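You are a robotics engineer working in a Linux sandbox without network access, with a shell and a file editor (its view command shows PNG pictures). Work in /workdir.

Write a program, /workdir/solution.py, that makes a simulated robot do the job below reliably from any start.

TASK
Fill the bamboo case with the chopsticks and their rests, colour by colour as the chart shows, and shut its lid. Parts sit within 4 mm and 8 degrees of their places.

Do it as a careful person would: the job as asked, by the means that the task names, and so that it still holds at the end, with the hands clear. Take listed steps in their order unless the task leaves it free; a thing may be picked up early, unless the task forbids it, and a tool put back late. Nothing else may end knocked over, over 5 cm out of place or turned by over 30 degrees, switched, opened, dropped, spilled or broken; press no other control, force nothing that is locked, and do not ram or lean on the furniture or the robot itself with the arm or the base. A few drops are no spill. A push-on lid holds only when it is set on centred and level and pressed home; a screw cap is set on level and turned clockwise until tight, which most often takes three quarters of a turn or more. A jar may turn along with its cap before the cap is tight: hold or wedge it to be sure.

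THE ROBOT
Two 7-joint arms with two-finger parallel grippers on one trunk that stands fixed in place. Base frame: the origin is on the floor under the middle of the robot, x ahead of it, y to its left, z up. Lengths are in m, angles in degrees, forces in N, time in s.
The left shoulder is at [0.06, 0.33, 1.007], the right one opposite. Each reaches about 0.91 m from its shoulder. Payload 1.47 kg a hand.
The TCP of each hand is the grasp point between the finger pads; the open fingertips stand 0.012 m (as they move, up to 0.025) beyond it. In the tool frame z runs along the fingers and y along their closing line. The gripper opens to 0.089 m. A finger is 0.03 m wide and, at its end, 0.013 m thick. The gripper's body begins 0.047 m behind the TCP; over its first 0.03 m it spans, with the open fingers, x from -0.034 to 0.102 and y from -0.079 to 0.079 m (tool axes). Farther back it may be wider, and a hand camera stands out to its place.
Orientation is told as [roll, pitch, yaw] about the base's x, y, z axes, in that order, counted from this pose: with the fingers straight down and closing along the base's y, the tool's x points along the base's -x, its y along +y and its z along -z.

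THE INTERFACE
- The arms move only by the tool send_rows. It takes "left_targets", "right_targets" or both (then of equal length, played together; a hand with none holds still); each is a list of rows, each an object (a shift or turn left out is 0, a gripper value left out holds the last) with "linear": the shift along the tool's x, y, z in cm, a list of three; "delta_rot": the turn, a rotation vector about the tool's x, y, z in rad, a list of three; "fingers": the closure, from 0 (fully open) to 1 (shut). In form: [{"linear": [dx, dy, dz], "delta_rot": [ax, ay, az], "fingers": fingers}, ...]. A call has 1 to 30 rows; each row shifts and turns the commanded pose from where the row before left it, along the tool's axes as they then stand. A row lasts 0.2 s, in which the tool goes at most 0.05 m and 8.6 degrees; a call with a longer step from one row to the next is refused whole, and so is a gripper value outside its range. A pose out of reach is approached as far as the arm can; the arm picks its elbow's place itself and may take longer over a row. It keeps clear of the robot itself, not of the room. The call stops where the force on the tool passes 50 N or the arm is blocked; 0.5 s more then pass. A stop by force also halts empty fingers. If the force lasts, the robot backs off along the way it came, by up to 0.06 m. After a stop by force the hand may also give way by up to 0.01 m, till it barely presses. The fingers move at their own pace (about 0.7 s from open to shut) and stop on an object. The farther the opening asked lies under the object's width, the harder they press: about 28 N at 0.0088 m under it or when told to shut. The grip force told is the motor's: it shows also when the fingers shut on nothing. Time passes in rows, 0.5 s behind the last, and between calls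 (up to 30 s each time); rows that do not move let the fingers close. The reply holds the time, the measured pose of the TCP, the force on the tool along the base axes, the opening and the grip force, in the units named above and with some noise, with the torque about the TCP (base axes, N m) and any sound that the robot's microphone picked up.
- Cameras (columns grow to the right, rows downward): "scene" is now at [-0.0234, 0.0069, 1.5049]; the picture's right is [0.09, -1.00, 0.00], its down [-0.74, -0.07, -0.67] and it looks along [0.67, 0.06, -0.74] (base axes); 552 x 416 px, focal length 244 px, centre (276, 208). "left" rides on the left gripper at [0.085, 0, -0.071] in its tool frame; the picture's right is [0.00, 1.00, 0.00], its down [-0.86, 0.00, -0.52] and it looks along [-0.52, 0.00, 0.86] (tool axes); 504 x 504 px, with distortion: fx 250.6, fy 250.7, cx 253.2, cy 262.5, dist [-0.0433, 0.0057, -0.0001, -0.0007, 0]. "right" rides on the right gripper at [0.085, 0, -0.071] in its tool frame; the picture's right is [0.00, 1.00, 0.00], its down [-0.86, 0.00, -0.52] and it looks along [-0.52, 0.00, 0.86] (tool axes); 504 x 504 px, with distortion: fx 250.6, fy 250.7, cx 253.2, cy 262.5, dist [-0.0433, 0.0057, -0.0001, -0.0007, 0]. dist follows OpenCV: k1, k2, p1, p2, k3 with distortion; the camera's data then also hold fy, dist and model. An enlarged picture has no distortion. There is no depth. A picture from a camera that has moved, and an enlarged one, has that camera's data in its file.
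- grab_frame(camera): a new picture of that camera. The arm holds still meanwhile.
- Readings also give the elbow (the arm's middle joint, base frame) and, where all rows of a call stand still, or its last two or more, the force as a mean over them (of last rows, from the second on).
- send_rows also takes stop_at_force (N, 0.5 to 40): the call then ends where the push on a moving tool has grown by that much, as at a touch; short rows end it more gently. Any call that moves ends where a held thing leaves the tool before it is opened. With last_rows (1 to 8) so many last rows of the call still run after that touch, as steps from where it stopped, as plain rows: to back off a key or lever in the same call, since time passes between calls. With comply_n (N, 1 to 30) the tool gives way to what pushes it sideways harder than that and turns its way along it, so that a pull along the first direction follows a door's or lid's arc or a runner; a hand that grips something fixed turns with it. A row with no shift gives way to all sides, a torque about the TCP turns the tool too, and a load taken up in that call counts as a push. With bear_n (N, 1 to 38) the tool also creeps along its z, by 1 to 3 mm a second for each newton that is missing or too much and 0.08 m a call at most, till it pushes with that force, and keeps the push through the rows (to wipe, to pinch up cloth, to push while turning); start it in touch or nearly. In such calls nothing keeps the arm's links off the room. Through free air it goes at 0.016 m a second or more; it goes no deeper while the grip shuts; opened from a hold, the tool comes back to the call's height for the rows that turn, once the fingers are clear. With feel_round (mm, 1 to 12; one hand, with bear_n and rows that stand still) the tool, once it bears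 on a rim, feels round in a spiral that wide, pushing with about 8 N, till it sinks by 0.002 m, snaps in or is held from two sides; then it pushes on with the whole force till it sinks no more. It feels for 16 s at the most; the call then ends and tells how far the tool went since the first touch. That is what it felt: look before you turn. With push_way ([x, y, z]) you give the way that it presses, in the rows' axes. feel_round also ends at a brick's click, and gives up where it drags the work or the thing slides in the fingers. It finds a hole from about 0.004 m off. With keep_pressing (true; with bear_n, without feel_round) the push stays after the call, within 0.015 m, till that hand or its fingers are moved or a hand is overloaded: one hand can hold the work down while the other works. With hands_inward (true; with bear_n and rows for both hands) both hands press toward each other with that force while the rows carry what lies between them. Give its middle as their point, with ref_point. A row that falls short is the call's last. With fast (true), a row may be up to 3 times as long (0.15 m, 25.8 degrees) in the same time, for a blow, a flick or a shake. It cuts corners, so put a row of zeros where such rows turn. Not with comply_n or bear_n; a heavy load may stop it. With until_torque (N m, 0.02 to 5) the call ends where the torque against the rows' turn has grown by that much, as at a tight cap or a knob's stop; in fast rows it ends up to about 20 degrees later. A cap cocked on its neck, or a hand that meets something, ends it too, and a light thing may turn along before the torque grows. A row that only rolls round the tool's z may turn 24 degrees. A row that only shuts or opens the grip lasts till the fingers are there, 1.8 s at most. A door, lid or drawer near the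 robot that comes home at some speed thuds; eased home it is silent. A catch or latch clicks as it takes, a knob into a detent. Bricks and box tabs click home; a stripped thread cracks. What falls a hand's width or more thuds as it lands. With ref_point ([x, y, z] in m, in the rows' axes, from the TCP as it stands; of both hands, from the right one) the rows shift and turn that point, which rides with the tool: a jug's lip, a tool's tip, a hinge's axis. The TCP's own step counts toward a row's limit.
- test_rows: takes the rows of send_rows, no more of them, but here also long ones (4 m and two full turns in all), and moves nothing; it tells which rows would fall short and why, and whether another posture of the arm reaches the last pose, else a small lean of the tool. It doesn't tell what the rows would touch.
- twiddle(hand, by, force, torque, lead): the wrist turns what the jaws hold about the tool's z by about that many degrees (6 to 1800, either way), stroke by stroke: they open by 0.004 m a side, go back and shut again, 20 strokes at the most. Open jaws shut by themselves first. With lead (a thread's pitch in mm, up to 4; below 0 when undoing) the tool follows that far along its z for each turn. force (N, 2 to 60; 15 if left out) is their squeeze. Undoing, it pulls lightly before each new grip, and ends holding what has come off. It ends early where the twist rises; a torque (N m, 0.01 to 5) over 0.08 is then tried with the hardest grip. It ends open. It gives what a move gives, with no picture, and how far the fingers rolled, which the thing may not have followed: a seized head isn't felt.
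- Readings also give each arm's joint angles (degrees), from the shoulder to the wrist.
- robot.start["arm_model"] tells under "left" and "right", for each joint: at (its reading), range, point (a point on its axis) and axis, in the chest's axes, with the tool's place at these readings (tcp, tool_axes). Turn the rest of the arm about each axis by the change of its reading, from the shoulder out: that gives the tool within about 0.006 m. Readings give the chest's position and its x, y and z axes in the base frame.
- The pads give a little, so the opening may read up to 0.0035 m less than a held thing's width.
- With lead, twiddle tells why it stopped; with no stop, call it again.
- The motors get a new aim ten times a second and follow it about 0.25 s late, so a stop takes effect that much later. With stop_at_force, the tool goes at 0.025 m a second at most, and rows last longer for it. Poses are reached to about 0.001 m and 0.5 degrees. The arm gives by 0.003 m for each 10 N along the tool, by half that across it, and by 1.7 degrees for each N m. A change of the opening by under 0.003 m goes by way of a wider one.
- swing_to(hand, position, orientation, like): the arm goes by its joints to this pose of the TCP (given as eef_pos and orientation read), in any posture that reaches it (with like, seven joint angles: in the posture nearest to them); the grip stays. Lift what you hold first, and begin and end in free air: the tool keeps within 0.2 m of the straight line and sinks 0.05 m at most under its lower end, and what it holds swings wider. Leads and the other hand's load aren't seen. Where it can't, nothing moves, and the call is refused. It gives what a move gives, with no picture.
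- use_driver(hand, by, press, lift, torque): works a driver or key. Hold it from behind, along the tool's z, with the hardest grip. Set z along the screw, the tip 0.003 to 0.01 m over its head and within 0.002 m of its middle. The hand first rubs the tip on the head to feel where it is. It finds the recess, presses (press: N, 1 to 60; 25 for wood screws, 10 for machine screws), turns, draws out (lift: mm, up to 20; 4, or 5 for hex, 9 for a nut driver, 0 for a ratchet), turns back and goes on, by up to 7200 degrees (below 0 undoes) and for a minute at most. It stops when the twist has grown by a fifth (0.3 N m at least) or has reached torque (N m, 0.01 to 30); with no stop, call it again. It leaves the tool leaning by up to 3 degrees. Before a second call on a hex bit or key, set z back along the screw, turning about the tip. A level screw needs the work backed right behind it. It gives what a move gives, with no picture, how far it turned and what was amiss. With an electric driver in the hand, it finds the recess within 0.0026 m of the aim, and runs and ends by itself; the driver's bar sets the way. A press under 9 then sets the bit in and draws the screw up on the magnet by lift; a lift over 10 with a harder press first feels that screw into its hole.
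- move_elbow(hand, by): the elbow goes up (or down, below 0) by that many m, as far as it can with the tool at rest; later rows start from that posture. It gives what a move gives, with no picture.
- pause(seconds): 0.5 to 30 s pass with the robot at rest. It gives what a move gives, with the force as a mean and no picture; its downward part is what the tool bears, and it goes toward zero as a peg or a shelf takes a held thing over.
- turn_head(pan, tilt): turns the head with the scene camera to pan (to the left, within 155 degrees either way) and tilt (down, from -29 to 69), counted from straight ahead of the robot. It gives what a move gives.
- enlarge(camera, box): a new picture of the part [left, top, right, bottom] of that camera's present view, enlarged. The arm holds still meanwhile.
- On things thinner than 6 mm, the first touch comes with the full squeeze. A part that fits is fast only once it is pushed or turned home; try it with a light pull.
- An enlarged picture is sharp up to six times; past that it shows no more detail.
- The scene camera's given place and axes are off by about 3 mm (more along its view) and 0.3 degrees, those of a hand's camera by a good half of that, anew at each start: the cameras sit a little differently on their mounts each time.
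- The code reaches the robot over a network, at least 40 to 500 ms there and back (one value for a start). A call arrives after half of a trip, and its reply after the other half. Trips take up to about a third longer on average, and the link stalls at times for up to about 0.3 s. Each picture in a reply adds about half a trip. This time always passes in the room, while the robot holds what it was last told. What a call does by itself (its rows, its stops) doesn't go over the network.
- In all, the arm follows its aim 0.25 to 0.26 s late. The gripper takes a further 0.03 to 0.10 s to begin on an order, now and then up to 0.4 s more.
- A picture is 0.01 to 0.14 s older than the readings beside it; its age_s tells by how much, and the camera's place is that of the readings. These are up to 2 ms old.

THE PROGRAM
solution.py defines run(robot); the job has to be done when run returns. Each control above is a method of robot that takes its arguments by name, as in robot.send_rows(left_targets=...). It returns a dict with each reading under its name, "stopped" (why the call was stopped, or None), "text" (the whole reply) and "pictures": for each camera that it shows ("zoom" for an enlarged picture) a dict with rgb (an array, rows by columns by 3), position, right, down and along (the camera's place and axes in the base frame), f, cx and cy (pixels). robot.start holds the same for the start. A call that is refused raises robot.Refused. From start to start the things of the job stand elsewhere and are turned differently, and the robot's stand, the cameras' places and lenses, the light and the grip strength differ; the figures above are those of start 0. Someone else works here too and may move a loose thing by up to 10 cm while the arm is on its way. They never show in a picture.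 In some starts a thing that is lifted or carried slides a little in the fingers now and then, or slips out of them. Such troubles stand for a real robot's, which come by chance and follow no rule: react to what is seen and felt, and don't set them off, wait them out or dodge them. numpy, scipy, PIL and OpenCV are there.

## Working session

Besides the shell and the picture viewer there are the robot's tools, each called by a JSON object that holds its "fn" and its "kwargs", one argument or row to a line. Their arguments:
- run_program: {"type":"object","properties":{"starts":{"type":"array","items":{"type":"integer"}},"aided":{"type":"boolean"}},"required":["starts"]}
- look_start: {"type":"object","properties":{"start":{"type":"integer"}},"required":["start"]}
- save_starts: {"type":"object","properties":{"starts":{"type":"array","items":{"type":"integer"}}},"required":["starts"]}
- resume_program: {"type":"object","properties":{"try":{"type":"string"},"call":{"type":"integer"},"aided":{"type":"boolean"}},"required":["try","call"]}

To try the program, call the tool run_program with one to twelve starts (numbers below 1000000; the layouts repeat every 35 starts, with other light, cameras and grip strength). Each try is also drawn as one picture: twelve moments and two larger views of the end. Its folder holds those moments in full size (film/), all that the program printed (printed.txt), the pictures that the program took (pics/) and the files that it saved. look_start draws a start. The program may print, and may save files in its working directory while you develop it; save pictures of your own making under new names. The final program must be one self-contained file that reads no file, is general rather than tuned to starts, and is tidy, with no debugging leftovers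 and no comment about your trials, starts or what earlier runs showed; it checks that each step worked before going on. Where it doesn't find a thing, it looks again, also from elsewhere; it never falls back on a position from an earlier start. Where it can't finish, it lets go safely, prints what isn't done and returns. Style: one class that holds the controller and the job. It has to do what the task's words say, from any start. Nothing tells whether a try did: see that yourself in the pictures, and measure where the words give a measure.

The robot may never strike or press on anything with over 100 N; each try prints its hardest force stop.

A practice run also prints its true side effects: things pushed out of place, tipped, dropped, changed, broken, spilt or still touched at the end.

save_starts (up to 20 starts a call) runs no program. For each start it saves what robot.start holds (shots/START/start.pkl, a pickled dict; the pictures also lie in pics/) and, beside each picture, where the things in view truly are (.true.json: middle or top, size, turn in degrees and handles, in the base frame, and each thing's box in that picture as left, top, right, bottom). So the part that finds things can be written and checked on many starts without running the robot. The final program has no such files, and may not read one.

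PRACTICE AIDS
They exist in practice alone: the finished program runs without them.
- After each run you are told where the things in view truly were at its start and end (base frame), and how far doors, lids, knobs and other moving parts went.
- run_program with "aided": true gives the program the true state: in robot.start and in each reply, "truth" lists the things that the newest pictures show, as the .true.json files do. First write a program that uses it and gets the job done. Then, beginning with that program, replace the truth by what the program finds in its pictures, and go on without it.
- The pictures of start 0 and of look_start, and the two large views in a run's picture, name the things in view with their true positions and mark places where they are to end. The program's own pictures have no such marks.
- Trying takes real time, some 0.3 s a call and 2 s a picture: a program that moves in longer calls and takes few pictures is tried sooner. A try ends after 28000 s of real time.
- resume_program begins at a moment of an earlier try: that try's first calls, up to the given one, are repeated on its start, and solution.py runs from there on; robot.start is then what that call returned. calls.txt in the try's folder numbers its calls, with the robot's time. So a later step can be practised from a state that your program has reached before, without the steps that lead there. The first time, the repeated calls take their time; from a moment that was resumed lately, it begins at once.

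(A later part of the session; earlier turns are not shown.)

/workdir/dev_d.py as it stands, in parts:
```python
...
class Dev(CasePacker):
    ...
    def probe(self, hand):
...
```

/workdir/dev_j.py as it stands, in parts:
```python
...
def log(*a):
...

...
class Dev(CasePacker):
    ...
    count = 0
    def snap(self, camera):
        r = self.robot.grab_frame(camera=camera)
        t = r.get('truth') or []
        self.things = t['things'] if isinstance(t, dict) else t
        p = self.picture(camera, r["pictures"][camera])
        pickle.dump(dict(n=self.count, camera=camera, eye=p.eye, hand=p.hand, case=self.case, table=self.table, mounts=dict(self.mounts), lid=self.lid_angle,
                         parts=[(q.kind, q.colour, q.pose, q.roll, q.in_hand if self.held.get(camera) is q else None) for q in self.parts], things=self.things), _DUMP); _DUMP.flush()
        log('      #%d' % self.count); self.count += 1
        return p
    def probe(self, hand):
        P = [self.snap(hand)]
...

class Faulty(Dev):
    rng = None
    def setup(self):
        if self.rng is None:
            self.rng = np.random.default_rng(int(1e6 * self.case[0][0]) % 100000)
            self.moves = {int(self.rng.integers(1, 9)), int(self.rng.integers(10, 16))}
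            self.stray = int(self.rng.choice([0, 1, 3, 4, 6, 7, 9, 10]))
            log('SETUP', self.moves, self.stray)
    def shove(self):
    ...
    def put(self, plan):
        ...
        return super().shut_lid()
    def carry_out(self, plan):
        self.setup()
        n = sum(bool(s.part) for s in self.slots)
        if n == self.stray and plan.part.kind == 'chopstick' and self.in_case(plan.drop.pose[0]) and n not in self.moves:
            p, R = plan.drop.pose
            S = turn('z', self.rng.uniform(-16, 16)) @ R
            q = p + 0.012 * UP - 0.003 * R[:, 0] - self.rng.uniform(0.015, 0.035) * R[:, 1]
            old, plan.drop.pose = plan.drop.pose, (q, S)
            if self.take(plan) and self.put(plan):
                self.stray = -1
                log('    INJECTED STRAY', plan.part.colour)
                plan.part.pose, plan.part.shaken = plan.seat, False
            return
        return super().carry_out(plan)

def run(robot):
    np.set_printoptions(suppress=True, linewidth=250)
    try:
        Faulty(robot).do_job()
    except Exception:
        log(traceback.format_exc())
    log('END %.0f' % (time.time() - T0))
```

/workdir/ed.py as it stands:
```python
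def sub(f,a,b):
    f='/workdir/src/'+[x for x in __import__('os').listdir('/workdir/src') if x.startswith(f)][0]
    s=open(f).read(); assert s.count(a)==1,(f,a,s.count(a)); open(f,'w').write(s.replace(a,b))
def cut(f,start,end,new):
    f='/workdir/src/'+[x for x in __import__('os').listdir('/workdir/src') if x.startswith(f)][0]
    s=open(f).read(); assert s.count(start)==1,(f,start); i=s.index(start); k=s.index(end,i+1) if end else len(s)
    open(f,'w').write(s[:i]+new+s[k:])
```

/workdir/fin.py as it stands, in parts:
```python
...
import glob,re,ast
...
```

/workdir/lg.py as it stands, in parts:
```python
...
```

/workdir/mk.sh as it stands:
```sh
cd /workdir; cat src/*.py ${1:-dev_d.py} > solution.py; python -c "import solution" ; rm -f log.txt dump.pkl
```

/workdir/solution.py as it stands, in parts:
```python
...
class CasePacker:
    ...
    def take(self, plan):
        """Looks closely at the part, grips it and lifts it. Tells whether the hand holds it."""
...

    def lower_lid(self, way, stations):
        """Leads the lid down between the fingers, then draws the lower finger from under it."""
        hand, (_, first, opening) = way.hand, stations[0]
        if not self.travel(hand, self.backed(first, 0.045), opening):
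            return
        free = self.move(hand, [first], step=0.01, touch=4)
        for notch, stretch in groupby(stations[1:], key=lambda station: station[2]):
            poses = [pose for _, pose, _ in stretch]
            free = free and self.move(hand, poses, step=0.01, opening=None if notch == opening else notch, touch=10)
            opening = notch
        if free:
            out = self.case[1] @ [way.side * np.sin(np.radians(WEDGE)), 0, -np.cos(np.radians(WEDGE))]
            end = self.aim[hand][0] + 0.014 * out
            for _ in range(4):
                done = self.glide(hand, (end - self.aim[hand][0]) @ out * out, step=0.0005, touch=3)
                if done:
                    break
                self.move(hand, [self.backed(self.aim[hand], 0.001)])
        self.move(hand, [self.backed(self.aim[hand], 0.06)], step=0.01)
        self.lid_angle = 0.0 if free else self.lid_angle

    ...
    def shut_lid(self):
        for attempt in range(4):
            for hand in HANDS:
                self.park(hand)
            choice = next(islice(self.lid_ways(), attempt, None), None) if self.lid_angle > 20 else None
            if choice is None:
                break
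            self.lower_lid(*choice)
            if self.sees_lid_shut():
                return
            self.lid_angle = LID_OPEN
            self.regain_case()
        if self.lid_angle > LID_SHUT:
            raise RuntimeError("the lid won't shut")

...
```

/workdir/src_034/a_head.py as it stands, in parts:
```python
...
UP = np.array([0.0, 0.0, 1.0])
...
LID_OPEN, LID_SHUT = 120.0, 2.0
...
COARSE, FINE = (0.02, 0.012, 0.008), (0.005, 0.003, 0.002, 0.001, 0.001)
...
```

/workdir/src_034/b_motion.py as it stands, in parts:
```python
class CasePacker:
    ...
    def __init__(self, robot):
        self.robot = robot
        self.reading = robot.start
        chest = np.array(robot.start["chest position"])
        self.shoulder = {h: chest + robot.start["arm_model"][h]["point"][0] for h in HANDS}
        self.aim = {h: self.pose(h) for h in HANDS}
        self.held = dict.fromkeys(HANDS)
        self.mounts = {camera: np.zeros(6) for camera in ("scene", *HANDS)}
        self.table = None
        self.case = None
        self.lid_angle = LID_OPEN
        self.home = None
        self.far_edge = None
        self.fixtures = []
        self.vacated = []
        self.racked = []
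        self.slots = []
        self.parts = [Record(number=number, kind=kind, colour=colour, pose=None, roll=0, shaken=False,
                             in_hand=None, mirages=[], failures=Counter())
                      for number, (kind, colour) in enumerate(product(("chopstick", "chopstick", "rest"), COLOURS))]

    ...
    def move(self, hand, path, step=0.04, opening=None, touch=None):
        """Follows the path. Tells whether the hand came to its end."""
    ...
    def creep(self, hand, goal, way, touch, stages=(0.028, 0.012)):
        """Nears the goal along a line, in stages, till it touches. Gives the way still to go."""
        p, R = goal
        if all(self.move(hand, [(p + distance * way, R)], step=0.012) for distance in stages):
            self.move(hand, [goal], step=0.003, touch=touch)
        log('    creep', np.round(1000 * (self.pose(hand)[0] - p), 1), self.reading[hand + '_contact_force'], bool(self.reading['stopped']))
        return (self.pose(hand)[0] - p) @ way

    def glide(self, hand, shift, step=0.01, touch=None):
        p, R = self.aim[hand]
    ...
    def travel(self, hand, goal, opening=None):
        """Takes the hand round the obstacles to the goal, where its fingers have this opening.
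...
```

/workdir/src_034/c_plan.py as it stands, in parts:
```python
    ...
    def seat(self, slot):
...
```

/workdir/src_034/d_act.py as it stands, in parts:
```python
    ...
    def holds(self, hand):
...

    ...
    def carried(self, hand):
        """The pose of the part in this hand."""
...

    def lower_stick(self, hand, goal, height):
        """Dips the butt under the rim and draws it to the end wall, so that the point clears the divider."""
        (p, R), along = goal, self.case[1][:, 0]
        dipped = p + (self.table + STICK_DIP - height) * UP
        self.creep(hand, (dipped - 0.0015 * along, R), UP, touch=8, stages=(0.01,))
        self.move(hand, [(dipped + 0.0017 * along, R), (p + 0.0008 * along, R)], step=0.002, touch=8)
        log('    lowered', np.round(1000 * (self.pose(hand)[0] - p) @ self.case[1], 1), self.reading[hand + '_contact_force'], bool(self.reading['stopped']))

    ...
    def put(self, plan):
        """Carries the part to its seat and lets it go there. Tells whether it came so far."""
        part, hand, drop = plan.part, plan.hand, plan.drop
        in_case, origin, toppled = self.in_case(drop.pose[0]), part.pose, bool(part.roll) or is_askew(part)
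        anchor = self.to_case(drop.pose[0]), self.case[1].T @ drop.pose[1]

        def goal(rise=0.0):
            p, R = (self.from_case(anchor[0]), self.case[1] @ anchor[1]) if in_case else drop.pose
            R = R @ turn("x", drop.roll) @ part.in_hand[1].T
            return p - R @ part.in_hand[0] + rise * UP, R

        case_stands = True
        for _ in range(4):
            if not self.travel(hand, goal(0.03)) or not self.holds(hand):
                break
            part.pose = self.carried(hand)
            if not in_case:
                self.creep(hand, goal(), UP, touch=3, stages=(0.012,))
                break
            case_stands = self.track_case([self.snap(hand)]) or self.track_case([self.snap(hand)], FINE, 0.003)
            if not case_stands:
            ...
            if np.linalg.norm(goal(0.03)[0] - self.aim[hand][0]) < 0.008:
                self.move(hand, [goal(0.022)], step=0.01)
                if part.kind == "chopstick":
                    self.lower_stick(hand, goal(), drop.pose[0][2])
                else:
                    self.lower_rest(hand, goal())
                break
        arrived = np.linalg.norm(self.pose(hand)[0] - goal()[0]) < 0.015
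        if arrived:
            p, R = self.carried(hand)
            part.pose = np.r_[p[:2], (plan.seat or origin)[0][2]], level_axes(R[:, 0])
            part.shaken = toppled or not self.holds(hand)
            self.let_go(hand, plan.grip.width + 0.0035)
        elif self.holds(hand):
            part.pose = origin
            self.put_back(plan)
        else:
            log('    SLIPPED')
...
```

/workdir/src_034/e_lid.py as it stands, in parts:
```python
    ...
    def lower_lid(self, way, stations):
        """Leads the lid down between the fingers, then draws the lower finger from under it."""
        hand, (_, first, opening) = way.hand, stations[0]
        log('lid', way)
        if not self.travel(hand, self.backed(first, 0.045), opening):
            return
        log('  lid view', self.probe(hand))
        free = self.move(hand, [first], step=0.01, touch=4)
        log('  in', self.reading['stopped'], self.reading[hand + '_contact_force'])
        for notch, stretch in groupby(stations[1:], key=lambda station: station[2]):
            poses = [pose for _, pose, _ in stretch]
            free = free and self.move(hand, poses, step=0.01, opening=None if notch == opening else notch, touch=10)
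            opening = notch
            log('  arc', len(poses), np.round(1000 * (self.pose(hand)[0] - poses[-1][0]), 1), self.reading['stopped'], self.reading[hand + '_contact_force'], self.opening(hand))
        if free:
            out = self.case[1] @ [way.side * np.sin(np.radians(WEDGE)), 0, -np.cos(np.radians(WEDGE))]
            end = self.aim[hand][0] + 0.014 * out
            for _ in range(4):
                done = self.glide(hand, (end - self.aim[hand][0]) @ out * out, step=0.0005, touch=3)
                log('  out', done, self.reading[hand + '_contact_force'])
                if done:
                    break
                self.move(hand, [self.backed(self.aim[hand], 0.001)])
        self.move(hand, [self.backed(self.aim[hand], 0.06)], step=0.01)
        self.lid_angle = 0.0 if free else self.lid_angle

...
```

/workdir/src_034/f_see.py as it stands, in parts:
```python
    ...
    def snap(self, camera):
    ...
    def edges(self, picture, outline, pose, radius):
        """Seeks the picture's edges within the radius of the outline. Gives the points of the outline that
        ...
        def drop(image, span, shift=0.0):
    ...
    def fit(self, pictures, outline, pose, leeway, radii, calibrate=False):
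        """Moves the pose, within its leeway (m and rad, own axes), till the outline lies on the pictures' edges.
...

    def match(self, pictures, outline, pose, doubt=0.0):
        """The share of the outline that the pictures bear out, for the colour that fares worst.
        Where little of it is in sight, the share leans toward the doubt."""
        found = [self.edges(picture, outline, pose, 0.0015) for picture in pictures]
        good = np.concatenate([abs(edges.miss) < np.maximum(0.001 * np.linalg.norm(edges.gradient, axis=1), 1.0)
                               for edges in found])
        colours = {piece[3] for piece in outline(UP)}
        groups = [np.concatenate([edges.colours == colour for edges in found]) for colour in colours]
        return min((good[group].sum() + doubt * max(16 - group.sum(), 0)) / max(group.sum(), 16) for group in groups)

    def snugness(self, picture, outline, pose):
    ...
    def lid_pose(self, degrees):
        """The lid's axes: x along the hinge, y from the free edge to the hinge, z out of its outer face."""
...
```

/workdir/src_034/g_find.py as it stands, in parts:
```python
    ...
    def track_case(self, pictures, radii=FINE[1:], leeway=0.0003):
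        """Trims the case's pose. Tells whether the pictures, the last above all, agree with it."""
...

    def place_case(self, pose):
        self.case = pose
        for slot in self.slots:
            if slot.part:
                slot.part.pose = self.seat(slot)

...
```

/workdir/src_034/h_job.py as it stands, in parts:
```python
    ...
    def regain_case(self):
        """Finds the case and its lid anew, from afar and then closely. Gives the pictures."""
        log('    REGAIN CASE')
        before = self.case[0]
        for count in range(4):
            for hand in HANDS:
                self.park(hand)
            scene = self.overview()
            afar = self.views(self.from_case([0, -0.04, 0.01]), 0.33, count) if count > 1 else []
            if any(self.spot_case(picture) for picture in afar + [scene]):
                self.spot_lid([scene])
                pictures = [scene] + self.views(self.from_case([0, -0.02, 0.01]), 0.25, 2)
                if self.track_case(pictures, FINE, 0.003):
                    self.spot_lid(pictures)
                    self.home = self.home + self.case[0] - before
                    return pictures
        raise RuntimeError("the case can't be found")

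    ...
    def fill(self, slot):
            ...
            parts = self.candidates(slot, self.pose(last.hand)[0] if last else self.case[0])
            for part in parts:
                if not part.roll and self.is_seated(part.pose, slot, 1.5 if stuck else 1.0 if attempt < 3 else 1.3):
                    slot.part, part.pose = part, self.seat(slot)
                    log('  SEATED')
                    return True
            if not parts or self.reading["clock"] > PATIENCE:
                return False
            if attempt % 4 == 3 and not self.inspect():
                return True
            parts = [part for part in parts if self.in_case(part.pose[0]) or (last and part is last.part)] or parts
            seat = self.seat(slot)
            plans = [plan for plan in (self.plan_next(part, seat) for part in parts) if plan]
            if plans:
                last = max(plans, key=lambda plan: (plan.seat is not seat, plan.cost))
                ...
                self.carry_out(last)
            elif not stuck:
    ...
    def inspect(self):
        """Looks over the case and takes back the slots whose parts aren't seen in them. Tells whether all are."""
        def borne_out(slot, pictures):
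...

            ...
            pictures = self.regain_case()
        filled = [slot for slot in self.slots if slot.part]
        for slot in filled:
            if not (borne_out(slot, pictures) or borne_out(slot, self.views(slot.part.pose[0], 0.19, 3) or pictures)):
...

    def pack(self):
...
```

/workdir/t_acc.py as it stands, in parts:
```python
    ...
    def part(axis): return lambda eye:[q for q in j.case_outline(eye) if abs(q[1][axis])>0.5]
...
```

```bash
cd /workdir && python - <<'E'
from ed import *
sub('b','''        self.home = None
        self.far_edge''','''        self.home = None
        self.in_doubt = False
        self.far_edge''')
sub('f','''    def match(self, pictures, outline, pose, doubt=0.0):
        """The share of the outline that the pictures bear out, for the colour that fares worst.
''','''    def match(self, pictures, outline, pose, doubt=0.0, pooled=False):
        """The share of the outline that the pictures bear out: pooled, or for the colour that fares worst.
''')
sub('f','''        groups = [np.concatenate([edges.colours == colour for edges in found]) for colour in colours]
''','''        groups = [np.concatenate([edges.colours == colour for edges in found]) for colour in colours]
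        groups = [np.any(groups, 0)] if pooled else groups
''')
sub('g','''    def place_case(self, pose):
''','''    def looks_undisturbed(self, picture):
        """Whether the picture agrees with each packed part's being in its slot, as far as it shows them."""
        for slot in self.slots:
            if slot.part:
                outline = partial(self.part_outline, slot.part)
                pose = self.fit([picture], outline, self.seat(slot), (0.002, 0.001, 0, 0, 0, 0.01), FINE[1:])
                if self.match([picture], outline, pose, doubt=1.0, pooled=True) < 0.45:
                    log('    DISTURBED', slot.colour, slot.kind, '%.2f' % self.match([picture], outline, pose, doubt=1.0, pooled=True), self.err(slot.part, self.seat(slot)))
                    return False
        return True

    def place_case(self, pose):
''')
cut('d','''        case_stands = True
''','''        if arrived:
''','''        case_stands, wary = True, part.failures.total() < 3
        for _ in range(4):
            if not self.travel(hand, goal(0.03)) or not self.holds(hand):
                break
            part.pose = self.carried(hand)
            if not in_case:
                self.creep(hand, goal(), UP, touch=3, stages=(0.012,))
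                break
            picture = self.snap(hand)
            case_stands = self.track_case([picture]) or self.track_case([self.snap(hand)], FINE, 0.003)
            if not case_stands or (wary and not self.looks_undisturbed(picture)):
                self.in_doubt = True
                break
            if np.linalg.norm(goal(0.03)[0] - self.aim[hand][0]) < 0.008:
                self.move(hand, [goal(0.022)], step=0.01)
                if part.kind == "rest":
                    self.lower_rest(hand, goal())
                elif self.lower_stick(hand, goal(), drop.pose[0][2]) > 0.004 and wary and self.holds(hand):
                    log('    IN THE WAY')
                    self.in_doubt = True
                    self.move(hand, [goal(0.03)], step=0.01)
                break
        arrived = np.linalg.norm(self.pose(hand)[0] - goal()[0]) < 0.015
''')
sub('d','''        """Dips the butt under the rim and draws it to the end wall, so that the point clears the divider."""
''','''        """Dips the butt under the rim and draws it to the end wall, so that the point clears the divider.
        Gives how far over the goal the hand stays."""
''')
sub('d','''bool(self.reading['stopped']))

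    def lower_rest''','''bool(self.reading['stopped']))
        return self.pose(hand)[0][2] - p[2]

    def lower_rest''')
sub('d','''        """Carries the part to its seat and lets it go there. Tells whether it came so far."""
''','''        """Carries the part to its seat and lets it go there, unless the case or what it holds has moved.
        Tells whether it came so far."""
''')
sub('h','''            if attempt % 4 == 3 and not self.inspect():
''','''            if (self.in_doubt or attempt % 4 == 3) and not self.inspect():
''')
sub('h','''        before = self.case[0]
        for count in range(4):''','''        before, self.in_doubt = self.case[0], any(slot.part for slot in self.slots)
        for count in range(4):''')
sub('h','''        filled = [slot for slot in self.slots if slot.part]
        for slot in filled:''','''        filled, self.in_doubt = [slot for slot in self.slots if slot.part], False
        for slot in filled:''')
sub('e','''        log('  lid view', self.probe(hand))
''','''        if self.match([self.snap(hand)], self.lid_outline, self.lid_pose(self.lid_angle), doubt=1.0) < 0.4:
            log('  LID ELSEWHERE')
            return
''')
sub('e','''            self.lid_angle = LID_OPEN
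            self.regain_case()
''','''            self.lid_angle = LID_OPEN
            self.regain_case()
            if self.lid_angle == LID_OPEN:
                self.pack()
''')
E
grep -h "lid view" runs/034_*/log.txt; grep -c "" runs/034_*/log.txt; python -c "import sys;print(sys.version)"
```

```text
  lid view case 0.38 lid 0.80
  lid view case 0.16 lid 0.07
  lid view case 0.50 lid 0.90
  lid view case 0.50 lid 1.00
  lid view case 0.88 lid 1.00
  lid view case 0.44 lid 0.88
runs/034_start2079/log.txt:488
runs/034_start2080/log.txt:628
runs/034_start2081/log.txt:495
runs/034_start2082/log.txt:2481
runs/034_start2083/log.txt:862
runs/034_start2084/log.txt:2319
runs/034_start2085/log.txt:1312
runs/034_start2103/log.txt:2916
3.13.15 (main, Aug  5 2026, 12:25:43) [GCC 15.3.0]
```

```bash
cd /workdir && python - <<'E'
from ed import *
sub('e','''    def lower_lid(self, way, stations):
        """Leads the lid down between the fingers, then draws the lower finger from under it."""
''','''    def lower_lid(self, way, stations, wary):
        """Leads the lid down between the fingers, then draws the lower finger from under it.
        If wary, it first looks whether the lid still stands where it stood."""
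''')
sub('e','''        if self.match([self.snap(hand)], self.lid_outline, self.lid_pose(self.lid_angle), doubt=1.0) < 0.4:
''','''        if wary and self.match([self.snap(hand)], self.lid_outline, self.lid_pose(self.lid_angle), doubt=1.0) < 0.4:
''')
sub('e','''self.lower_lid(*choice)''','''self.lower_lid(*choice, wary=attempt < 2)''')
s=open('dev_j.py').read()
s=s.replace("self.moves = {int(self.rng.integers(1, 9)), int(self.rng.integers(10, 16))}","self.moves = set()")
s=s.replace("self.stray = int(self.rng.choice([0, 1, 3, 4, 6, 7, 9, 10]))","self.stray = int(self.rng.choice([0, 0, 1, 3, 3, 4])); self.until = self.stray + 3")
s=s.replace("""    def carry_out(self, plan):
        self.setup()
        n = sum(bool(s.part) for s in self.slots)
""","""    def snap(self, camera):
        if self.reading['clock'] > 1300: raise Stop('clock')
        return super().snap(camera)
    def carry_out(self, plan):
        self.setup()
        n = sum(bool(s.part) for s in self.slots)
        if n >= self.until and self.stray < 0:
            if self.inspect(): raise Stop('recovered at %.0f' % self.reading['clock'])
            return
""")
s=s.replace("            if self.take(plan) and self.put(plan):\n","            plan.part.failures['x'] = 5\n            done = self.take(plan) and self.put(plan)\n            plan.part.failures.clear()\n            if done:\n")
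s=s.replace("class Faulty(Dev):","class Stop(BaseException): pass\nclass Faulty(Dev):")
s=s.replace("    except Exception:\n        log(traceback.format_exc())","    except Stop as e:\n        log('STOP', e); print('STOP', e)\n    except Exception:\n        log(traceback.format_exc())")
open('dev_k.py','w').write(s)
E
sh mk.sh dev_k.py; python fin.py; awk 'length>120' solution.py; sh mk.sh dev_k.py; tail -50 solution.py
```

```text
1944 lines; longest 120
        n = sum(bool(s.part) for s in self.slots)
        if n in self.moves:
            self.moves.discard(n)
            a, r = self.rng.uniform(0, 6.3), self.rng.uniform(0.015, 0.06)
            shift = np.array([r * np.cos(a), r * np.sin(a), 0]); d = self.rng.normal(0, 4)
            self.home = self.home + shift
            self.place_case((self.case[0] + shift, turn('z', d) @ self.case[1]))
            log('    INJECTED SHOVE at', n, np.round(1000 * shift), '%.1f' % d)
            return True
    def put(self, plan):
        anchor = self.to_case(plan.drop.pose[0]), self.case[1].T @ plan.drop.pose[1]
        if self.in_case(plan.drop.pose[0]) and self.shove():
            plan.drop.pose = self.from_case(anchor[0]), self.case[1] @ anchor[1]
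        return super().put(plan)
    def shut_lid(self):
        self.shove()
        return super().shut_lid()
    def snap(self, camera):
        if self.reading['clock'] > 1300: raise Stop('clock')
        return super().snap(camera)
    def carry_out(self, plan):
        self.setup()
        n = sum(bool(s.part) for s in self.slots)
        if n >= self.until and self.stray < 0:
            if self.inspect(): raise Stop('recovered at %.0f' % self.reading['clock'])
            return
        if n == self.stray and plan.part.kind == 'chopstick' and self.in_case(plan.drop.pose[0]) and n not in self.moves:
            p, R = plan.drop.pose
            S = turn('z', self.rng.uniform(-16, 16)) @ R
            q = p + 0.012 * UP - 0.003 * R[:, 0] - self.rng.uniform(0.015, 0.035) * R[:, 1]
            old, plan.drop.pose = plan.drop.pose, (q, S)
            plan.part.failures['x'] = 5
            done = self.take(plan) and self.put(plan)
            plan.part.failures.clear()
            if done:
                self.stray = -1
                log('    INJECTED STRAY', plan.part.colour)
                plan.part.pose, plan.part.shaken = plan.seat, False
            return
        return super().carry_out(plan)

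def run(robot):
    np.set_printoptions(suppress=True, linewidth=250)
    try:
        Faulty(robot).do_job()
    except Stop as e:
        log('STOP', e); print('STOP', e)
    except Exception:
        log(traceback.format_exc())
    log('END %.0f' % (time.time() - T0))
```

{"fn": "run_program", "kwargs": {
  "starts": [2079,2080,2081,2082,2083,2084,2085,2103],
  "aided": true
}}

```text
start 2079: the program ran to its end; ended at 548 s after 366 calls; force stops 0; side effects: none; picture: runs/035_start2079/film.png
truly, at the start (base frame, m): bamboo case middle [0.532, 0.247, 0.753], turned -90.0 degrees; red chopstick rest middle [0.423, 0.021, 0.748], turned -31.0 degrees; red chopstick middle [0.6, 0.533, 0.758], turned 0.0 degrees; red chopstick middle [0.6, -0.035, 0.758], turned 180.0 degrees; yellow chopstick rest middle [0.398, 0.517, 0.748], turned -89.0 degrees; yellow chopstick middle [0.6, 0.477, 0.758], turned 0.0 degrees; yellow chopstick middle [0.6, -0.091, 0.758], turned 180.0 degrees; green chopstick rest middle [0.366, -0.119, 0.748], turned -4.0 degrees; green chopstick middle [0.6, 0.561, 0.758], turned 0.0 degrees; green chopstick middle [0.6, -0.063, 0.758], turned 180.0 degrees; blue chopstick rest middle [0.395, 0.452, 0.748], turned -119.0 degrees; blue chopstick middle [0.6, 0.449, 0.758], turned 0.0 degrees; blue chopstick middle [0.6, -0.007, 0.758], turned 180.0 degrees; black chopstick rest middle [0.415, -0.052, 0.748], turned 112.0 degrees; black chopstick middle [0.6, 0.505, 0.758], turned 0.0 degrees; black chopstick middle [0.6, 0.021, 0.758], turned 180.0 degrees
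truly, at the end (base frame, m): bamboo case middle [0.534, 0.247, 0.753], turned -89.0 degrees; red chopstick rest middle [0.609, 0.363, 0.753], turned 92.0 degrees; red chopstick middle [0.619, 0.215, 0.758], turned -89.0 degrees; red chopstick middle [0.602, 0.214, 0.758], turned -89.0 degrees; yellow chopstick rest middle [0.571, 0.365, 0.753], turned 91.0 degrees; yellow chopstick middle [0.565, 0.213, 0.758], turned -89.0 degrees; yellow chopstick middle [0.58, 0.214, 0.758], turned -89.0 degrees; green chopstick rest middle [0.366, -0.119, 0.748], turned -4.0 degrees; green chopstick middle [0.6, -0.063, 0.758], turned 180.0 degrees; blue chopstick rest middle [0.395, 0.452, 0.748], turned -119.0 degrees; blue chopstick middle [0.6, 0.449, 0.758], turned 0.0 degrees; blue chopstick middle [0.6, -0.007, 0.758], turned 180.0 degrees; black chopstick rest middle [0.415, -0.052, 0.748], turned 112.0 degrees; black chopstick middle [0.6, 0.505, 0.758], turned 0.0 degrees; black chopstick middle [0.6, 0.021, 0.758], turned 180.0 degrees; case lid middle [0.698, 0.248, 0.858], turned to 120.0 degrees (shut 0.0, open 120.0)
truly, parts that move: case lid turns from 0 (shut) to 120 (open) degrees: 120 at the start, 120 to 120 on the way, 120 at the end
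STOP recovered at 547

start 2080: the program ran to its end; ended at 459 s after 294 calls; force stops 0; side effects: none; picture: runs/035_start2080/film.png
truly, at the start (base frame, m): bamboo case middle [0.596, 0.157, 0.753], turned -89.0 degrees; red chopstick rest middle [0.486, -0.038, 0.748], turned -176.0 degrees; red chopstick middle [0.65, 0.483, 0.758], turned 0.0 degrees; red chopstick middle [0.65, -0.085, 0.758], turned 180.0 degrees; yellow chopstick rest middle [0.462, 0.522, 0.748], turned -161.0 degrees; yellow chopstick middle [0.65, 0.427, 0.758], turned 0.0 degrees; yellow chopstick middle [0.65, -0.141, 0.758], turned 180.0 degrees; green chopstick rest middle [0.45, -0.138, 0.748], turned 44.0 degrees; green chopstick middle [0.65, 0.511, 0.758], turned 0.0 degrees; green chopstick middle [0.65, -0.113, 0.758], turned 180.0 degrees; blue chopstick rest middle [0.444, 0.385, 0.748], turned 147.0 degrees; blue chopstick middle [0.65, 0.399, 0.758], turned 0.0 degrees; blue chopstick middle [0.65, -0.057, 0.758], turned 180.0 degrees; black chopstick rest middle [0.423, -0.057, 0.748], turned 14.0 degrees; black chopstick middle [0.65, 0.455, 0.758], turned 0.0 degrees; black chopstick middle [0.65, -0.029, 0.758], turned 180.0 degrees
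truly, at the end (base frame, m): bamboo case middle [0.597, 0.156, 0.753], turned -89.0 degrees; red chopstick rest middle [0.671, 0.274, 0.753], turned 91.0 degrees; red chopstick middle [0.681, 0.125, 0.758], turned -89.0 degrees; red chopstick middle [0.665, 0.124, 0.758], turned -89.0 degrees; yellow chopstick rest middle [0.462, 0.522, 0.748], turned -161.0 degrees; yellow chopstick middle [0.65, 0.427, 0.758], turned 0.0 degrees; yellow chopstick middle [0.65, -0.141, 0.758], turned 180.0 degrees; green chopstick rest middle [0.45, -0.138, 0.748], turned 44.0 degrees; green chopstick middle [0.65, 0.511, 0.758], turned 0.0 degrees; green chopstick middle [0.65, -0.113, 0.758], turned 180.0 degrees; blue chopstick rest middle [0.444, 0.385, 0.748], turned 147.0 degrees; blue chopstick middle [0.65, 0.399, 0.758], turned 0.0 degrees; blue chopstick middle [0.65, -0.057, 0.758], turned 180.0 degrees; black chopstick rest middle [0.423, -0.057, 0.748], turned 14.0 degrees; black chopstick middle [0.65, 0.455, 0.758], turned 0.0 degrees; black chopstick middle [0.65, -0.029, 0.758], turned 180.0 degrees
STOP recovered at 459

start 2081: the program ran to its end; ended at 623 s after 365 calls; force stops 0; side effects: none; picture: runs/035_start2081/film.png
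truly, at the start (base frame, m): bamboo case middle [0.556, 0.088, 0.753], turned -68.0 degrees; red chopstick rest middle [0.439, -0.169, 0.748], turned 127.0 degrees; red chopstick middle [0.6, 0.383, 0.758], turned 0.0 degrees; red chopstick middle [0.6, -0.185, 0.758], turned -180.0 degrees; yellow chopstick rest middle [0.419, 0.458, 0.748], turned -154.0 degrees; yellow chopstick middle [0.6, 0.327, 0.758], turned 0.0 degrees; yellow chopstick middle [0.6, -0.241, 0.758], turned -180.0 degrees; green chopstick rest middle [0.416, -0.251, 0.748], turned 87.0 degrees; green chopstick middle [0.6, 0.411, 0.758], turned 0.0 degrees; green chopstick middle [0.6, -0.213, 0.758], turned -180.0 degrees; blue chopstick rest middle [0.444, 0.318, 0.748], turned 93.0 degrees; blue chopstick middle [0.6, 0.299, 0.758], turned 0.0 degrees; blue chopstick middle [0.6, -0.157, 0.758], turned -180.0 degrees; black chopstick rest middle [0.378, -0.158, 0.748], turned -88.0 degrees; black chopstick middle [0.6, 0.355, 0.758], turned 0.0 degrees; black chopstick middle [0.6, -0.129, 0.758], turned -180.0 degrees
truly, at the end (base frame, m): bamboo case middle [0.556, 0.088, 0.753], turned -68.0 degrees; red chopstick rest middle [0.585, 0.224, 0.753], turned 112.0 degrees; red chopstick middle [0.632, 0.081, 0.758], turned -68.0 degrees; red chopstick middle [0.647, 0.087, 0.758], turned -68.0 degrees; yellow chopstick rest middle [0.549, 0.21, 0.753], turned 112.0 degrees; yellow chopstick middle [0.612, 0.073, 0.758], turned -68.0 degrees; yellow chopstick middle [0.596, 0.067, 0.758], turned -69.0 degrees; green chopstick rest middle [0.416, -0.251, 0.748], turned 87.0 degrees; green chopstick middle [0.6, 0.411, 0.758], turned 0.0 degrees; green chopstick middle [0.6, -0.213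, 0.758], turned -180.0 degrees; blue chopstick rest middle [0.444, 0.318, 0.748], turned 93.0 degrees; blue chopstick middle [0.6, 0.299, 0.758], turned 0.0 degrees; blue chopstick middle [0.6, -0.157, 0.758], turned -180.0 degrees; black chopstick rest middle [0.378, -0.158, 0.748], turned -88.0 degrees; black chopstick middle [0.6, 0.355, 0.758], turned 0.0 degrees; black chopstick middle [0.6, -0.129, 0.758], turned -180.0 degrees
STOP recovered at 623

start 2082: the program ran to its end; ended at 482 s after 298 calls; force stops 0; side effects: none; picture: runs/035_start2082/film.png
truly, at the start (base frame, m): bamboo case middle [0.588, 0.199, 0.753], turned -99.0 degrees; red chopstick rest middle [0.482, -0.013, 0.748], turned 119.0 degrees; red chopstick middle [0.65, 0.483, 0.758], turned 0.0 degrees; red chopstick middle [0.65, -0.085, 0.758], turned 180.0 degrees; yellow chopstick rest middle [0.498, 0.542, 0.748], turned 88.0 degrees; yellow chopstick middle [0.65, 0.427, 0.758], turned 0.0 degrees; yellow chopstick middle [0.65, -0.141, 0.758], turned 180.0 degrees; green chopstick rest middle [0.448, -0.144, 0.748], turned 162.0 degrees; green chopstick middle [0.65, 0.511, 0.758], turned 0.0 degrees; green chopstick middle [0.65, -0.113, 0.758], turned 180.0 degrees; blue chopstick rest middle [0.474, 0.455, 0.748], turned -102.0 degrees; blue chopstick middle [0.65, 0.399, 0.758], turned 0.0 degrees; blue chopstick middle [0.65, -0.057, 0.758], turned 180.0 degrees; black chopstick rest middle [0.427, 0.034, 0.748], turned 78.0 degrees; black chopstick middle [0.65, 0.455, 0.758], turned 0.0 degrees; black chopstick middle [0.65, -0.029, 0.758], turned 180.0 degrees
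truly, at the end (base frame, m): bamboo case middle [0.587, 0.199, 0.753], turned -99.0 degrees; red chopstick rest middle [0.681, 0.303, 0.753], turned -99.0 degrees; red chopstick middle [0.665, 0.153, 0.758], turned -99.0 degrees; red chopstick middle [0.649, 0.155, 0.758], turned -99.0 degrees; yellow chopstick middle [0.65, -0.141, 0.758], turned 180.0 degrees; green chopstick rest middle [0.448, -0.144, 0.748], turned 162.0 degrees; green chopstick middle [0.65, -0.113, 0.758], turned 180.0 degrees; blue chopstick middle [0.65, -0.057, 0.758], turned 180.0 degrees; black chopstick rest middle [0.427, 0.034, 0.748], turned 78.0 degrees; black chopstick middle [0.65, -0.029, 0.758], turned 180.0 degrees; case lid middle [0.75, 0.174, 0.858], turned to 120.0 degrees (shut 0.0, open 120.0)
truly, parts that move: case lid turns from 0 (shut) to 120 (open) degrees: 120 at the start, 120 to 120 on the way, 120 at the end
STOP recovered at 481

start 2083: the program ran to its end; ended at 734 s after 420 calls; force stops 0; side effects: none; picture: runs/035_start2083/film.png
truly, at the start (base frame, m): bamboo case middle [0.522, 0.051, 0.753], turned -92.0 degrees; red chopstick rest middle [0.511, -0.193, 0.748], turned 89.0 degrees; red chopstick middle [0.65, 0.333, 0.758], turned 0.0 degrees; red chopstick middle [0.65, -0.235, 0.758], turned 180.0 degrees; yellow chopstick rest middle [0.437, 0.418, 0.748], turned -107.0 degrees; yellow chopstick middle [0.65, 0.277, 0.758], turned 0.0 degrees; yellow chopstick middle [0.65, -0.291, 0.758], turned 180.0 degrees; green chopstick rest middle [0.469, -0.297, 0.748], turned 115.0 degrees; green chopstick middle [0.65, 0.361, 0.758], turned 0.0 degrees; green chopstick middle [0.65, -0.263, 0.758], turned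 180.0 degrees; blue chopstick rest middle [0.49, 0.302, 0.748], turned -102.0 degrees; blue chopstick middle [0.65, 0.249, 0.758], turned 0.0 degrees; blue chopstick middle [0.65, -0.207, 0.758], turned 180.0 degrees; black chopstick rest middle [0.433, -0.206, 0.748], turned -135.0 degrees; black chopstick middle [0.65, 0.305, 0.758], turned 0.0 degrees; black chopstick middle [0.65, -0.179, 0.758], turned 180.0 degrees
truly, at the end (base frame, m): bamboo case middle [0.523, 0.051, 0.753], turned -92.0 degrees; red chopstick rest middle [0.602, 0.165, 0.753], turned -91.0 degrees; red chopstick middle [0.607, 0.015, 0.758], turned -91.0 degrees; red chopstick middle [0.59, 0.016, 0.758], turned -91.0 degrees; yellow chopstick rest middle [0.563, 0.167, 0.753], turned -91.0 degrees; yellow chopstick middle [0.551, 0.016, 0.758], turned -92.0 degrees; yellow chopstick middle [0.568, 0.015, 0.758], turned -92.0 degrees; green chopstick rest middle [0.469, -0.297, 0.748], turned 115.0 degrees; green chopstick middle [0.65, 0.361, 0.758], turned 0.0 degrees; green chopstick middle [0.65, -0.263, 0.758], turned 180.0 degrees; blue chopstick rest middle [0.49, 0.302, 0.748], turned -102.0 degrees; blue chopstick middle [0.65, 0.249, 0.758], turned 0.0 degrees; blue chopstick middle [0.65, -0.207, 0.758], turned 180.0 degrees; black chopstick rest middle [0.433, -0.206, 0.748], turned -135.0 degrees; black chopstick middle [0.65, 0.305, 0.758], turned 0.0 degrees; black chopstick middle [0.65, -0.179, 0.758], turned 180.0 degrees
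STOP recovered at 733

start 2084: the program ran to its end; ended at 737 s after 461 calls; force stops 1, the hardest at 71 N; side effects: none; picture: runs/035_start2084/film.png
truly, at the start (base frame, m): bamboo case middle [0.545, 0.247, 0.753], turned -171.0 degrees; red chopstick rest middle [0.397, 0.007, 0.748], turned -30.0 degrees; red chopstick middle [0.6, 0.533, 0.758], turned 0.0 degrees; red chopstick middle [0.6, -0.035, 0.758], turned 180.0 degrees; yellow chopstick rest middle [0.428, 0.598, 0.748], turned -91.0 degrees; yellow chopstick middle [0.6, 0.477, 0.758], turned 0.0 degrees; yellow chopstick middle [0.6, -0.091, 0.758], turned 180.0 degrees; green chopstick rest middle [0.415, -0.106, 0.748], turned -161.0 degrees; green chopstick middle [0.6, 0.561, 0.758], turned 0.0 degrees; green chopstick middle [0.6, -0.063, 0.758], turned 180.0 degrees; blue chopstick rest middle [0.424, 0.507, 0.748], turned -127.0 degrees; blue chopstick middle [0.6, 0.449, 0.758], turned 0.0 degrees; blue chopstick middle [0.6, -0.007, 0.758], turned 180.0 degrees; black chopstick rest middle [0.407, -0.04, 0.748], turned -12.0 degrees; black chopstick middle [0.6, 0.505, 0.758], turned 0.0 degrees; black chopstick middle [0.6, 0.021, 0.758], turned 180.0 degrees
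truly, at the end (base frame, m): bamboo case middle [0.544, 0.247, 0.753], turned -171.0 degrees; red chopstick rest middle [0.672, 0.19, 0.753], turned 9.0 degrees; red chopstick middle [0.524, 0.159, 0.758], turned -171.0 degrees; red chopstick middle [0.522, 0.174, 0.758], turned -171.0 degrees; yellow chopstick rest middle [0.666, 0.228, 0.753], turned 9.0 degrees; yellow chopstick middle [0.518, 0.195, 0.758], turned -171.0 degrees; yellow chopstick middle [0.655, 0.054, 0.743], turned -178.0 degrees; green chopstick rest middle [0.415, -0.106, 0.748], turned -161.0 degrees; green chopstick middle [0.512, 0.233, 0.758], turned -171.0 degrees; green chopstick middle [0.6, -0.063, 0.758], turned 180.0 degrees; blue chopstick rest middle [0.424, 0.507, 0.748], turned -127.0 degrees; blue chopstick middle [0.6, 0.449, 0.758], turned 0.0 degrees; blue chopstick middle [0.6, -0.007, 0.758], turned 180.0 degrees; black chopstick rest middle [0.407, -0.04, 0.748], turned -12.0 degrees; black chopstick middle [0.6, 0.505, 0.758], turned 0.0 degrees; black chopstick middle [0.6, 0.021, 0.758], turned 180.0 degrees
STOP recovered at 737

start 2085: the program ran to its end; ended at 561 s after 385 calls; force stops 0; side effects: none; picture: runs/035_start2085/film.png
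truly, at the start (base frame, m): bamboo case middle [0.552, 0.069, 0.753], turned -88.0 degrees; red chopstick rest middle [0.398, -0.112, 0.748], turned 33.0 degrees; red chopstick middle [0.6, 0.383, 0.758], turned 0.0 degrees; red chopstick middle [0.6, -0.185, 0.758], turned 180.0 degrees; yellow chopstick rest middle [0.415, 0.437, 0.748], turned -41.0 degrees; yellow chopstick middle [0.6, 0.327, 0.758], turned 0.0 degrees; yellow chopstick middle [0.6, -0.241, 0.758], turned 180.0 degrees; green chopstick rest middle [0.401, -0.187, 0.748], turned 82.0 degrees; green chopstick middle [0.6, 0.411, 0.758], turned 0.0 degrees; green chopstick middle [0.6, -0.213, 0.758], turned 180.0 degrees; blue chopstick rest middle [0.387, 0.186, 0.748], turned 6.0 degrees; blue chopstick middle [0.6, 0.299, 0.758], turned 0.0 degrees; blue chopstick middle [0.6, -0.157, 0.758], turned 180.0 degrees; black chopstick rest middle [0.451, -0.2, 0.748], turned -72.0 degrees; black chopstick middle [0.6, 0.355, 0.758], turned 0.0 degrees; black chopstick middle [0.6, -0.129, 0.758], turned 180.0 degrees
truly, at the end (base frame, m): bamboo case middle [0.552, 0.069, 0.753], turned -88.0 degrees; red chopstick rest middle [0.625, 0.189, 0.753], turned -88.0 degrees; red chopstick middle [0.622, 0.037, 0.758], turned -88.0 degrees; red chopstick middle [0.638, 0.039, 0.758], turned -88.0 degrees; yellow chopstick rest middle [0.586, 0.188, 0.753], turned 92.0 degrees; yellow chopstick middle [0.583, 0.036, 0.758], turned -88.0 degrees; yellow chopstick middle [0.6, 0.036, 0.758], turned -88.0 degrees; green chopstick rest middle [0.401, -0.187, 0.748], turned 82.0 degrees; green chopstick middle [0.6, 0.411, 0.758], turned 0.0 degrees; green chopstick middle [0.6, -0.213, 0.758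], turned 180.0 degrees; blue chopstick rest middle [0.387, 0.186, 0.748], turned 6.0 degrees; blue chopstick middle [0.6, 0.299, 0.758], turned 0.0 degrees; blue chopstick middle [0.6, -0.157, 0.758], turned 180.0 degrees; black chopstick rest middle [0.451, -0.2, 0.748], turned -72.0 degrees; black chopstick middle [0.6, 0.355, 0.758], turned 0.0 degrees; black chopstick middle [0.6, -0.129, 0.758], turned 180.0 degrees
STOP recovered at 560

start 2103: the program ran to its end; ended at 688 s after 315 calls; force stops 0; side effects: none; picture: runs/035_start2103/film.png
truly, at the start (base frame, m): bamboo case middle [0.595, 0.133, 0.753], turned -90.0 degrees; red chopstick rest middle [0.504, -0.101, 0.748], turned -62.0 degrees; red chopstick middle [0.7, 0.433, 0.758], turned 0.0 degrees; red chopstick middle [0.7, -0.135, 0.758], turned 180.0 degrees; yellow chopstick rest middle [0.529, 0.499, 0.748], turned -113.0 degrees; yellow chopstick middle [0.7, 0.377, 0.758], turned 0.0 degrees; yellow chopstick middle [0.7, -0.191, 0.758], turned 180.0 degrees; green chopstick rest middle [0.494, -0.173, 0.748], turned 37.0 degrees; green chopstick middle [0.7, 0.461, 0.758], turned 0.0 degrees; green chopstick middle [0.7, -0.163, 0.758], turned 180.0 degrees; blue chopstick rest middle [0.49, 0.345, 0.748], turned 36.0 degrees; blue chopstick middle [0.7, 0.349, 0.758], turned 0.0 degrees; blue chopstick middle [0.7, -0.107, 0.758], turned 180.0 degrees; black chopstick rest middle [0.558, -0.129, 0.748], turned -81.0 degrees; black chopstick middle [0.7, 0.405, 0.758], turned 0.0 degrees; black chopstick middle [0.7, -0.079, 0.758], turned 180.0 degrees
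truly, at the end (base frame, m): bamboo case middle [0.597, 0.132, 0.753], turned -89.0 degrees; red chopstick rest middle [0.673, 0.249, 0.753], turned -89.0 degrees; red chopstick middle [0.682, 0.101, 0.758], turned -89.0 degrees; red chopstick middle [0.666, 0.1, 0.758], turned -89.0 degrees; yellow chopstick rest middle [0.529, 0.499, 0.748], turned -113.0 degrees; yellow chopstick middle [0.7, 0.377, 0.758], turned 0.0 degrees; yellow chopstick middle [0.644, 0.098, 0.758], turned -89.0 degrees; green chopstick rest middle [0.494, -0.173, 0.748], turned 37.0 degrees; green chopstick middle [0.7, 0.461, 0.758], turned 0.0 degrees; green chopstick middle [0.7, -0.163, 0.758], turned 180.0 degrees; blue chopstick rest middle [0.49, 0.345, 0.748], turned 36.0 degrees; blue chopstick middle [0.7, 0.349, 0.758], turned 0.0 degrees; blue chopstick middle [0.7, -0.107, 0.758], turned 180.0 degrees; black chopstick rest middle [0.557, -0.061, 0.748], turned -82.0 degrees; black chopstick middle [0.7, 0.405, 0.758], turned 0.0 degrees; black chopstick middle [0.7, -0.079, 0.758], turned 180.0 degrees
STOP recovered at 687
```

```bash
cd /workdir && grep -c -E "DISTURBED|IN THE WAY" runs/035_*/log.txt; grep -h -E "DISTURBED|IN THE WAY|PUT BACK|SLIPPED|TROUBLE|SOUND|MOVE FAILED" runs/035_*/log.txt | cut -c1-200; echo; python lg.py 035_start2084 "INJECTED STRAY" 75 | cut -c1-190
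```

```text
runs/035_start2079/log.txt:0
runs/035_start2080/log.txt:1
runs/035_start2081/log.txt:1
runs/035_start2082/log.txt:1
runs/035_start2083/log.txt:1
runs/035_start2084/log.txt:1
runs/035_start2085/log.txt:1
runs/035_start2103/log.txt:1
    IN THE WAY
    PUT BACK
    DISTURBED yellow chopstick 0.30 TRUE-est [ -3.6 -27.3   3.4] yaw 7.2 tilt 45 z [0.752, 0.77]
    PUT BACK
    IN THE WAY
    PUT BACK
    IN THE WAY
    PUT BACK
    IN THE WAY
    PUT BACK
    MOVE FAILED left stopped in row 21 (left hand): the force on the tool passed its limit at 71 N (the readings are from after the stop); the commanded pose is now the measured one [  33.8 -122.8  19
TROUBLE the left hand bumped into something
    IN THE WAY
    PUT BACK
    DISTURBED red chopstick 0.44 TRUE-est [-0.3 16.1  0.2] yaw 0.5 tilt 0 z [0.754, 0.761]
    PUT BACK

INJECTED STRAY yellow
SEATED
yellow c 0.030 left cost 2.6 (0, 0.025) pitch 0 rolls 0 28 direct @310.3
#36 examine yellow c 1.00 1.00 0 [0. -0.2 0.2] [-0. 0.3 -0.6] T [-0.1 -0.6 1.3] yaw 0.1 z [0.754, 0.761]
gripped 0.0071 of 0.0066 
#37 lowered [0.5 0.4 7.4] STOP
IN THE WAY
PUT BACK
#40 CLOSER
ROLL yellow tilt 0  T [0.5 -0.9 0.3] yaw 0.2 z [0.754, 0.761]
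#44 inspect yellow c 0.01 [16. -1.2 0.] [-0. -0. -0.8] T [-1.8 -26.6 0.6] yaw -8.2 z [0.754, 0.761]
#47 inspect yellow c 0.05 [47.7 -8.9 4.5] [0. -0.6 5.5] T [-1.8 -26.6 0.6] yaw -8.2 z [0.754, 0.761]
SEARCH [('yellow', 'c')] [0.54450207 0.24617535 0.73938854]
#52 CLOSER
ROLL yellow tilt 0  T [-0.1 -0.2 -0.] yaw 0.2 z [0.754, 0.761]
#55 CLOSER
ROLL yellow tilt 0  T [0.5 -0.9 0.3] yaw 0.2 z [0.754, 0.761]
yellow c 0.046 left cost 0.5 (0, 0.0) pitch 0 rolls 0 0 direct @448.6
#57 examine yellow c 1.00 1.00 0 [-0.3 -0.1 -0.5] [0. -0.3 0.1] T [0.2 -0.1 0.5] yaw 0.1 z [0.754, 0.761]
gripped 0.0061 of 0.0060 
#58 lowered [0.8 -0. 1.1] 
#60 examine yellow c 1.00 1.00 0 [-0. 0.4 1.1] [-0. 0.6 -0.] T [0.4 0.2 -0.5] yaw -0.2 z [0.754, 0.761]
#63 CLOSER
ROLL yellow tilt 0  T [0.5 -0.8 0.3] yaw 0.2 z [0.754, 0.761]
SEATED
#66 CLOSER
ROLL yellow tilt 0  T [0.7 -0.7 0.2] yaw 0.2 z [0.754, 0.761]
yellow c 0.030 left cost 2.6 (0, 0.0) pitch 0 rolls 0 28 direct @518.5
#68 examine yellow c 1.00 1.00 0 [0.3 -0.7 -0.7] [0. -0.3 0.1] T [0.4 0. 0.9] yaw 0.1 z [0.754, 0.761]
gripped 0.0061 of 0.0060 
MOVE FAILED left stopped in row 21 (left hand): the force on the tool passed its limit at 71 N (the readings a
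TROUBLE the left hand bumped into something
REGAIN CASE
#70 SEARCH [('yellow', 'c')] [0.54455266 0.24601687 0.73938854]
#76 CLOSER
ROOM None
SEARCH [('yellow', 'c')] [0.54444411 0.24606685 0.73938854]
#78 CLOSER
ROOM None
yellow rest 0.038 left cost 0.0 (0, 0.0) pitch 0 rolls 0 0 direct @623.1
#80 examine yellow rest 1.00 1.00 0 [-1. -0.2 -0.1] [-0. 0. -0.1] T [0.9 -0.1 -0.2] yaw 0.0 z [0.74, 0.757]
gripped 0.0160 of 0.0160 
#81 creep [0.5 0. 3.3] [-0.3, 0.4, -0.6] True
creep [-0.2 -0.5 4.8] [-0.2, 0.0, 0.9] True
#83 examine yellow rest 1.00 1.00 0 [1.2 -0. -0.1] [-0. 0. -0.3] T [-0.3 -0.7 -0.3] yaw 0.1 z [0.745, 0.762]
SEATED
green c 0.008 left cost 1.2 (180, 0.0) pitch -10 rolls 0 -14 direct @687.0
#85 examine green c 0.93 0.97 0 [0.1 -0.1 -0.] [0. 0.1 0.2] T [-0. 0.5 0.2] yaw -0.0 z [0.754, 0.761]
gripped 0.0058 of 0.0060 
#86 lowered [-1.1 0.4 -0.1] 
#88 examine green c 0.98 0.96 0 [2.2 0.2 -0.] [-0. 0.1 -0.3] T [-0.1 -0.7 0.6] yaw -0.0 z [0.754, 0.761]
SEATED
green c -0.008 left cost 2.6 (0, 0.0) pitch 0 rolls 0 28 direct @721.8
#92 STOP recovered at 737
END 844
```

```bash
cd /workdir && grep -n -B12 -A25 "MOVE FAILED" runs/035_start2084/log.txt | cut -c1-330; grep -n -i "71 N" runs/035_start2084/calls.txt | cut -c1-300; cat trail.py | head -30
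```

```text
211-      #66
212-  CLOSER
213-      guess yellow chopstick [ 0.598 -0.093  0.758] 0.94 2
214-    ROLL yellow 0 tilt 0 [0.32 0.61 0.58 0.46] [ 0.69 -0.37] False TRUE-est [ 0.7 -0.7  0.2] yaw 0.2 tilt 0 z [0.754, 0.761]
215-yellow chopstick 0.030 left cost 2.6 (0, 0.0) pitch 0 rolls 0 28 direct clock 518.5 595 droop 0.005
216-    swung [-4.6, 9.4, -13.4, 87.8, 2.0, 83.4, -18.2] -0.002 None
217-      #67
218-      #68
219-    examine yellow chopstick 1.00 1.00 0 [ 0.3 -0.7 -0.7] [ 0.  -0.3  0.1] TRUE-est [0.4 0.  0.9] yaw 0.1 tilt 0 z [0.754, 0.761]
220-    creep [ 0.4 -0.2  0.8] [0.7, -0.5, 0.0] False
221-    gripped 0.0061 of 0.0060 [-0.4, 0.6, -0.2]
222-    lifted 0.0061 [0.1, 0.2, 0.2]
223:    MOVE FAILED left stopped in row 21 (left hand): the force on the tool passed its limit at 71 N (the readings are from after the stop); the commanded pose is now the measured one [  33.8 -122.8  195.1] 8.5 [7.7, 4.2, 11.8, 110.5, 20.3, 55.5, 14.2] [-1.6, -1.0, 5.7]
224-TROUBLE the left hand bumped into something
225-    REGAIN CASE
226-    lid 120.0 0.59
227-    swung [-6.2, 9.2, -11.8, 87.8, 1.9, 83.4, -18.0] -0.002 None
228-      #69
229-      #70
230-    case [-0.  -0.2 -0. ] 0.01 0.97
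231-    lid 120.0 0.59
232-  SEARCH [('yellow', 'chopstick')] [0.54455266 0.24601687 0.73938854]
233-      #71
234-      #72
235-      guess yellow chopstick [0.388 0.182 0.757] 0.14 0
236-      guess yellow chopstick [0.283 0.124 0.757] -0.10 0
237-      guess yellow chopstick [0.419 0.665 0.757] 0.28 0
238-      guess yellow chopstick [0.28  0.286 0.757] 0.60 0
239-      guess yellow chopstick [0.655 0.053 0.743] 0.95 1
240-  known yellow chopstick [0.655 0.053 0.743] 0 TRUE-est [ 0.  -0.9  0. ] yaw -0.0 tilt 45 z [0.737, 0.749]
241-      #73
242-      #74
243-      #75
244-      #76
245-    case [ 0.1 -0.1 -0. ] 0.03 0.99
246-  inspect red chopstick 0.92 [ 2.1 -0.1  0. ] [-0.  -0.  -0.3] TRUE-est [ 1.4 -1.4  0.6] yaw -0.3 tilt 38 z [0.753, 0.763]
247-  inspect red chopstick 0.98 [2.1 0.6 0. ] [-0.  -0.  -0.5] TRUE-est [ 0.9 -0.5  0.6] yaw -0.3 tilt 45 z [0.753, 0.763]
248-  inspect red rest 0.99 [-0.5  1.5 -1.2] [-0.   0.   0.6] TRUE-est [-0.1 -0.2 -0.4] yaw -0.3 tilt 0 z [0.745, 0.762]
import sys,glob,json,numpy as np
run=sys.argv[1]; a,b=map(float,sys.argv[2:4])
C=[(int(l.split()[0]),float(l.split()[1]),l.split()[3]) for l in open(f'runs/{run}/calls.txt')]
F=[f for f in sorted(glob.glob(f'runs/{run}/pics/*.json'),key=lambda f:int(f.split('/')[-1].split('_')[0])) if '/000_' not in f and 'true' not in f]
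out=[];k=0;sw=0
for n,t,name in C:
    sw+=name=='swing_to'
    if name in('grab_frame','enlarge'):
        f=F[k];k+=1;d=json.load(open(f))
        if a<=t<=b and f.split('_')[-1][0] in 'lr': out.append('%s%s@%d%s(%d,%d,%d)'%('|'*sw,f.split('/')[-1].split('_')[0],t,f.split('_')[-1][0],*(100*np.array(d['position']))))
        sw=0
print(' '.join(out))
```

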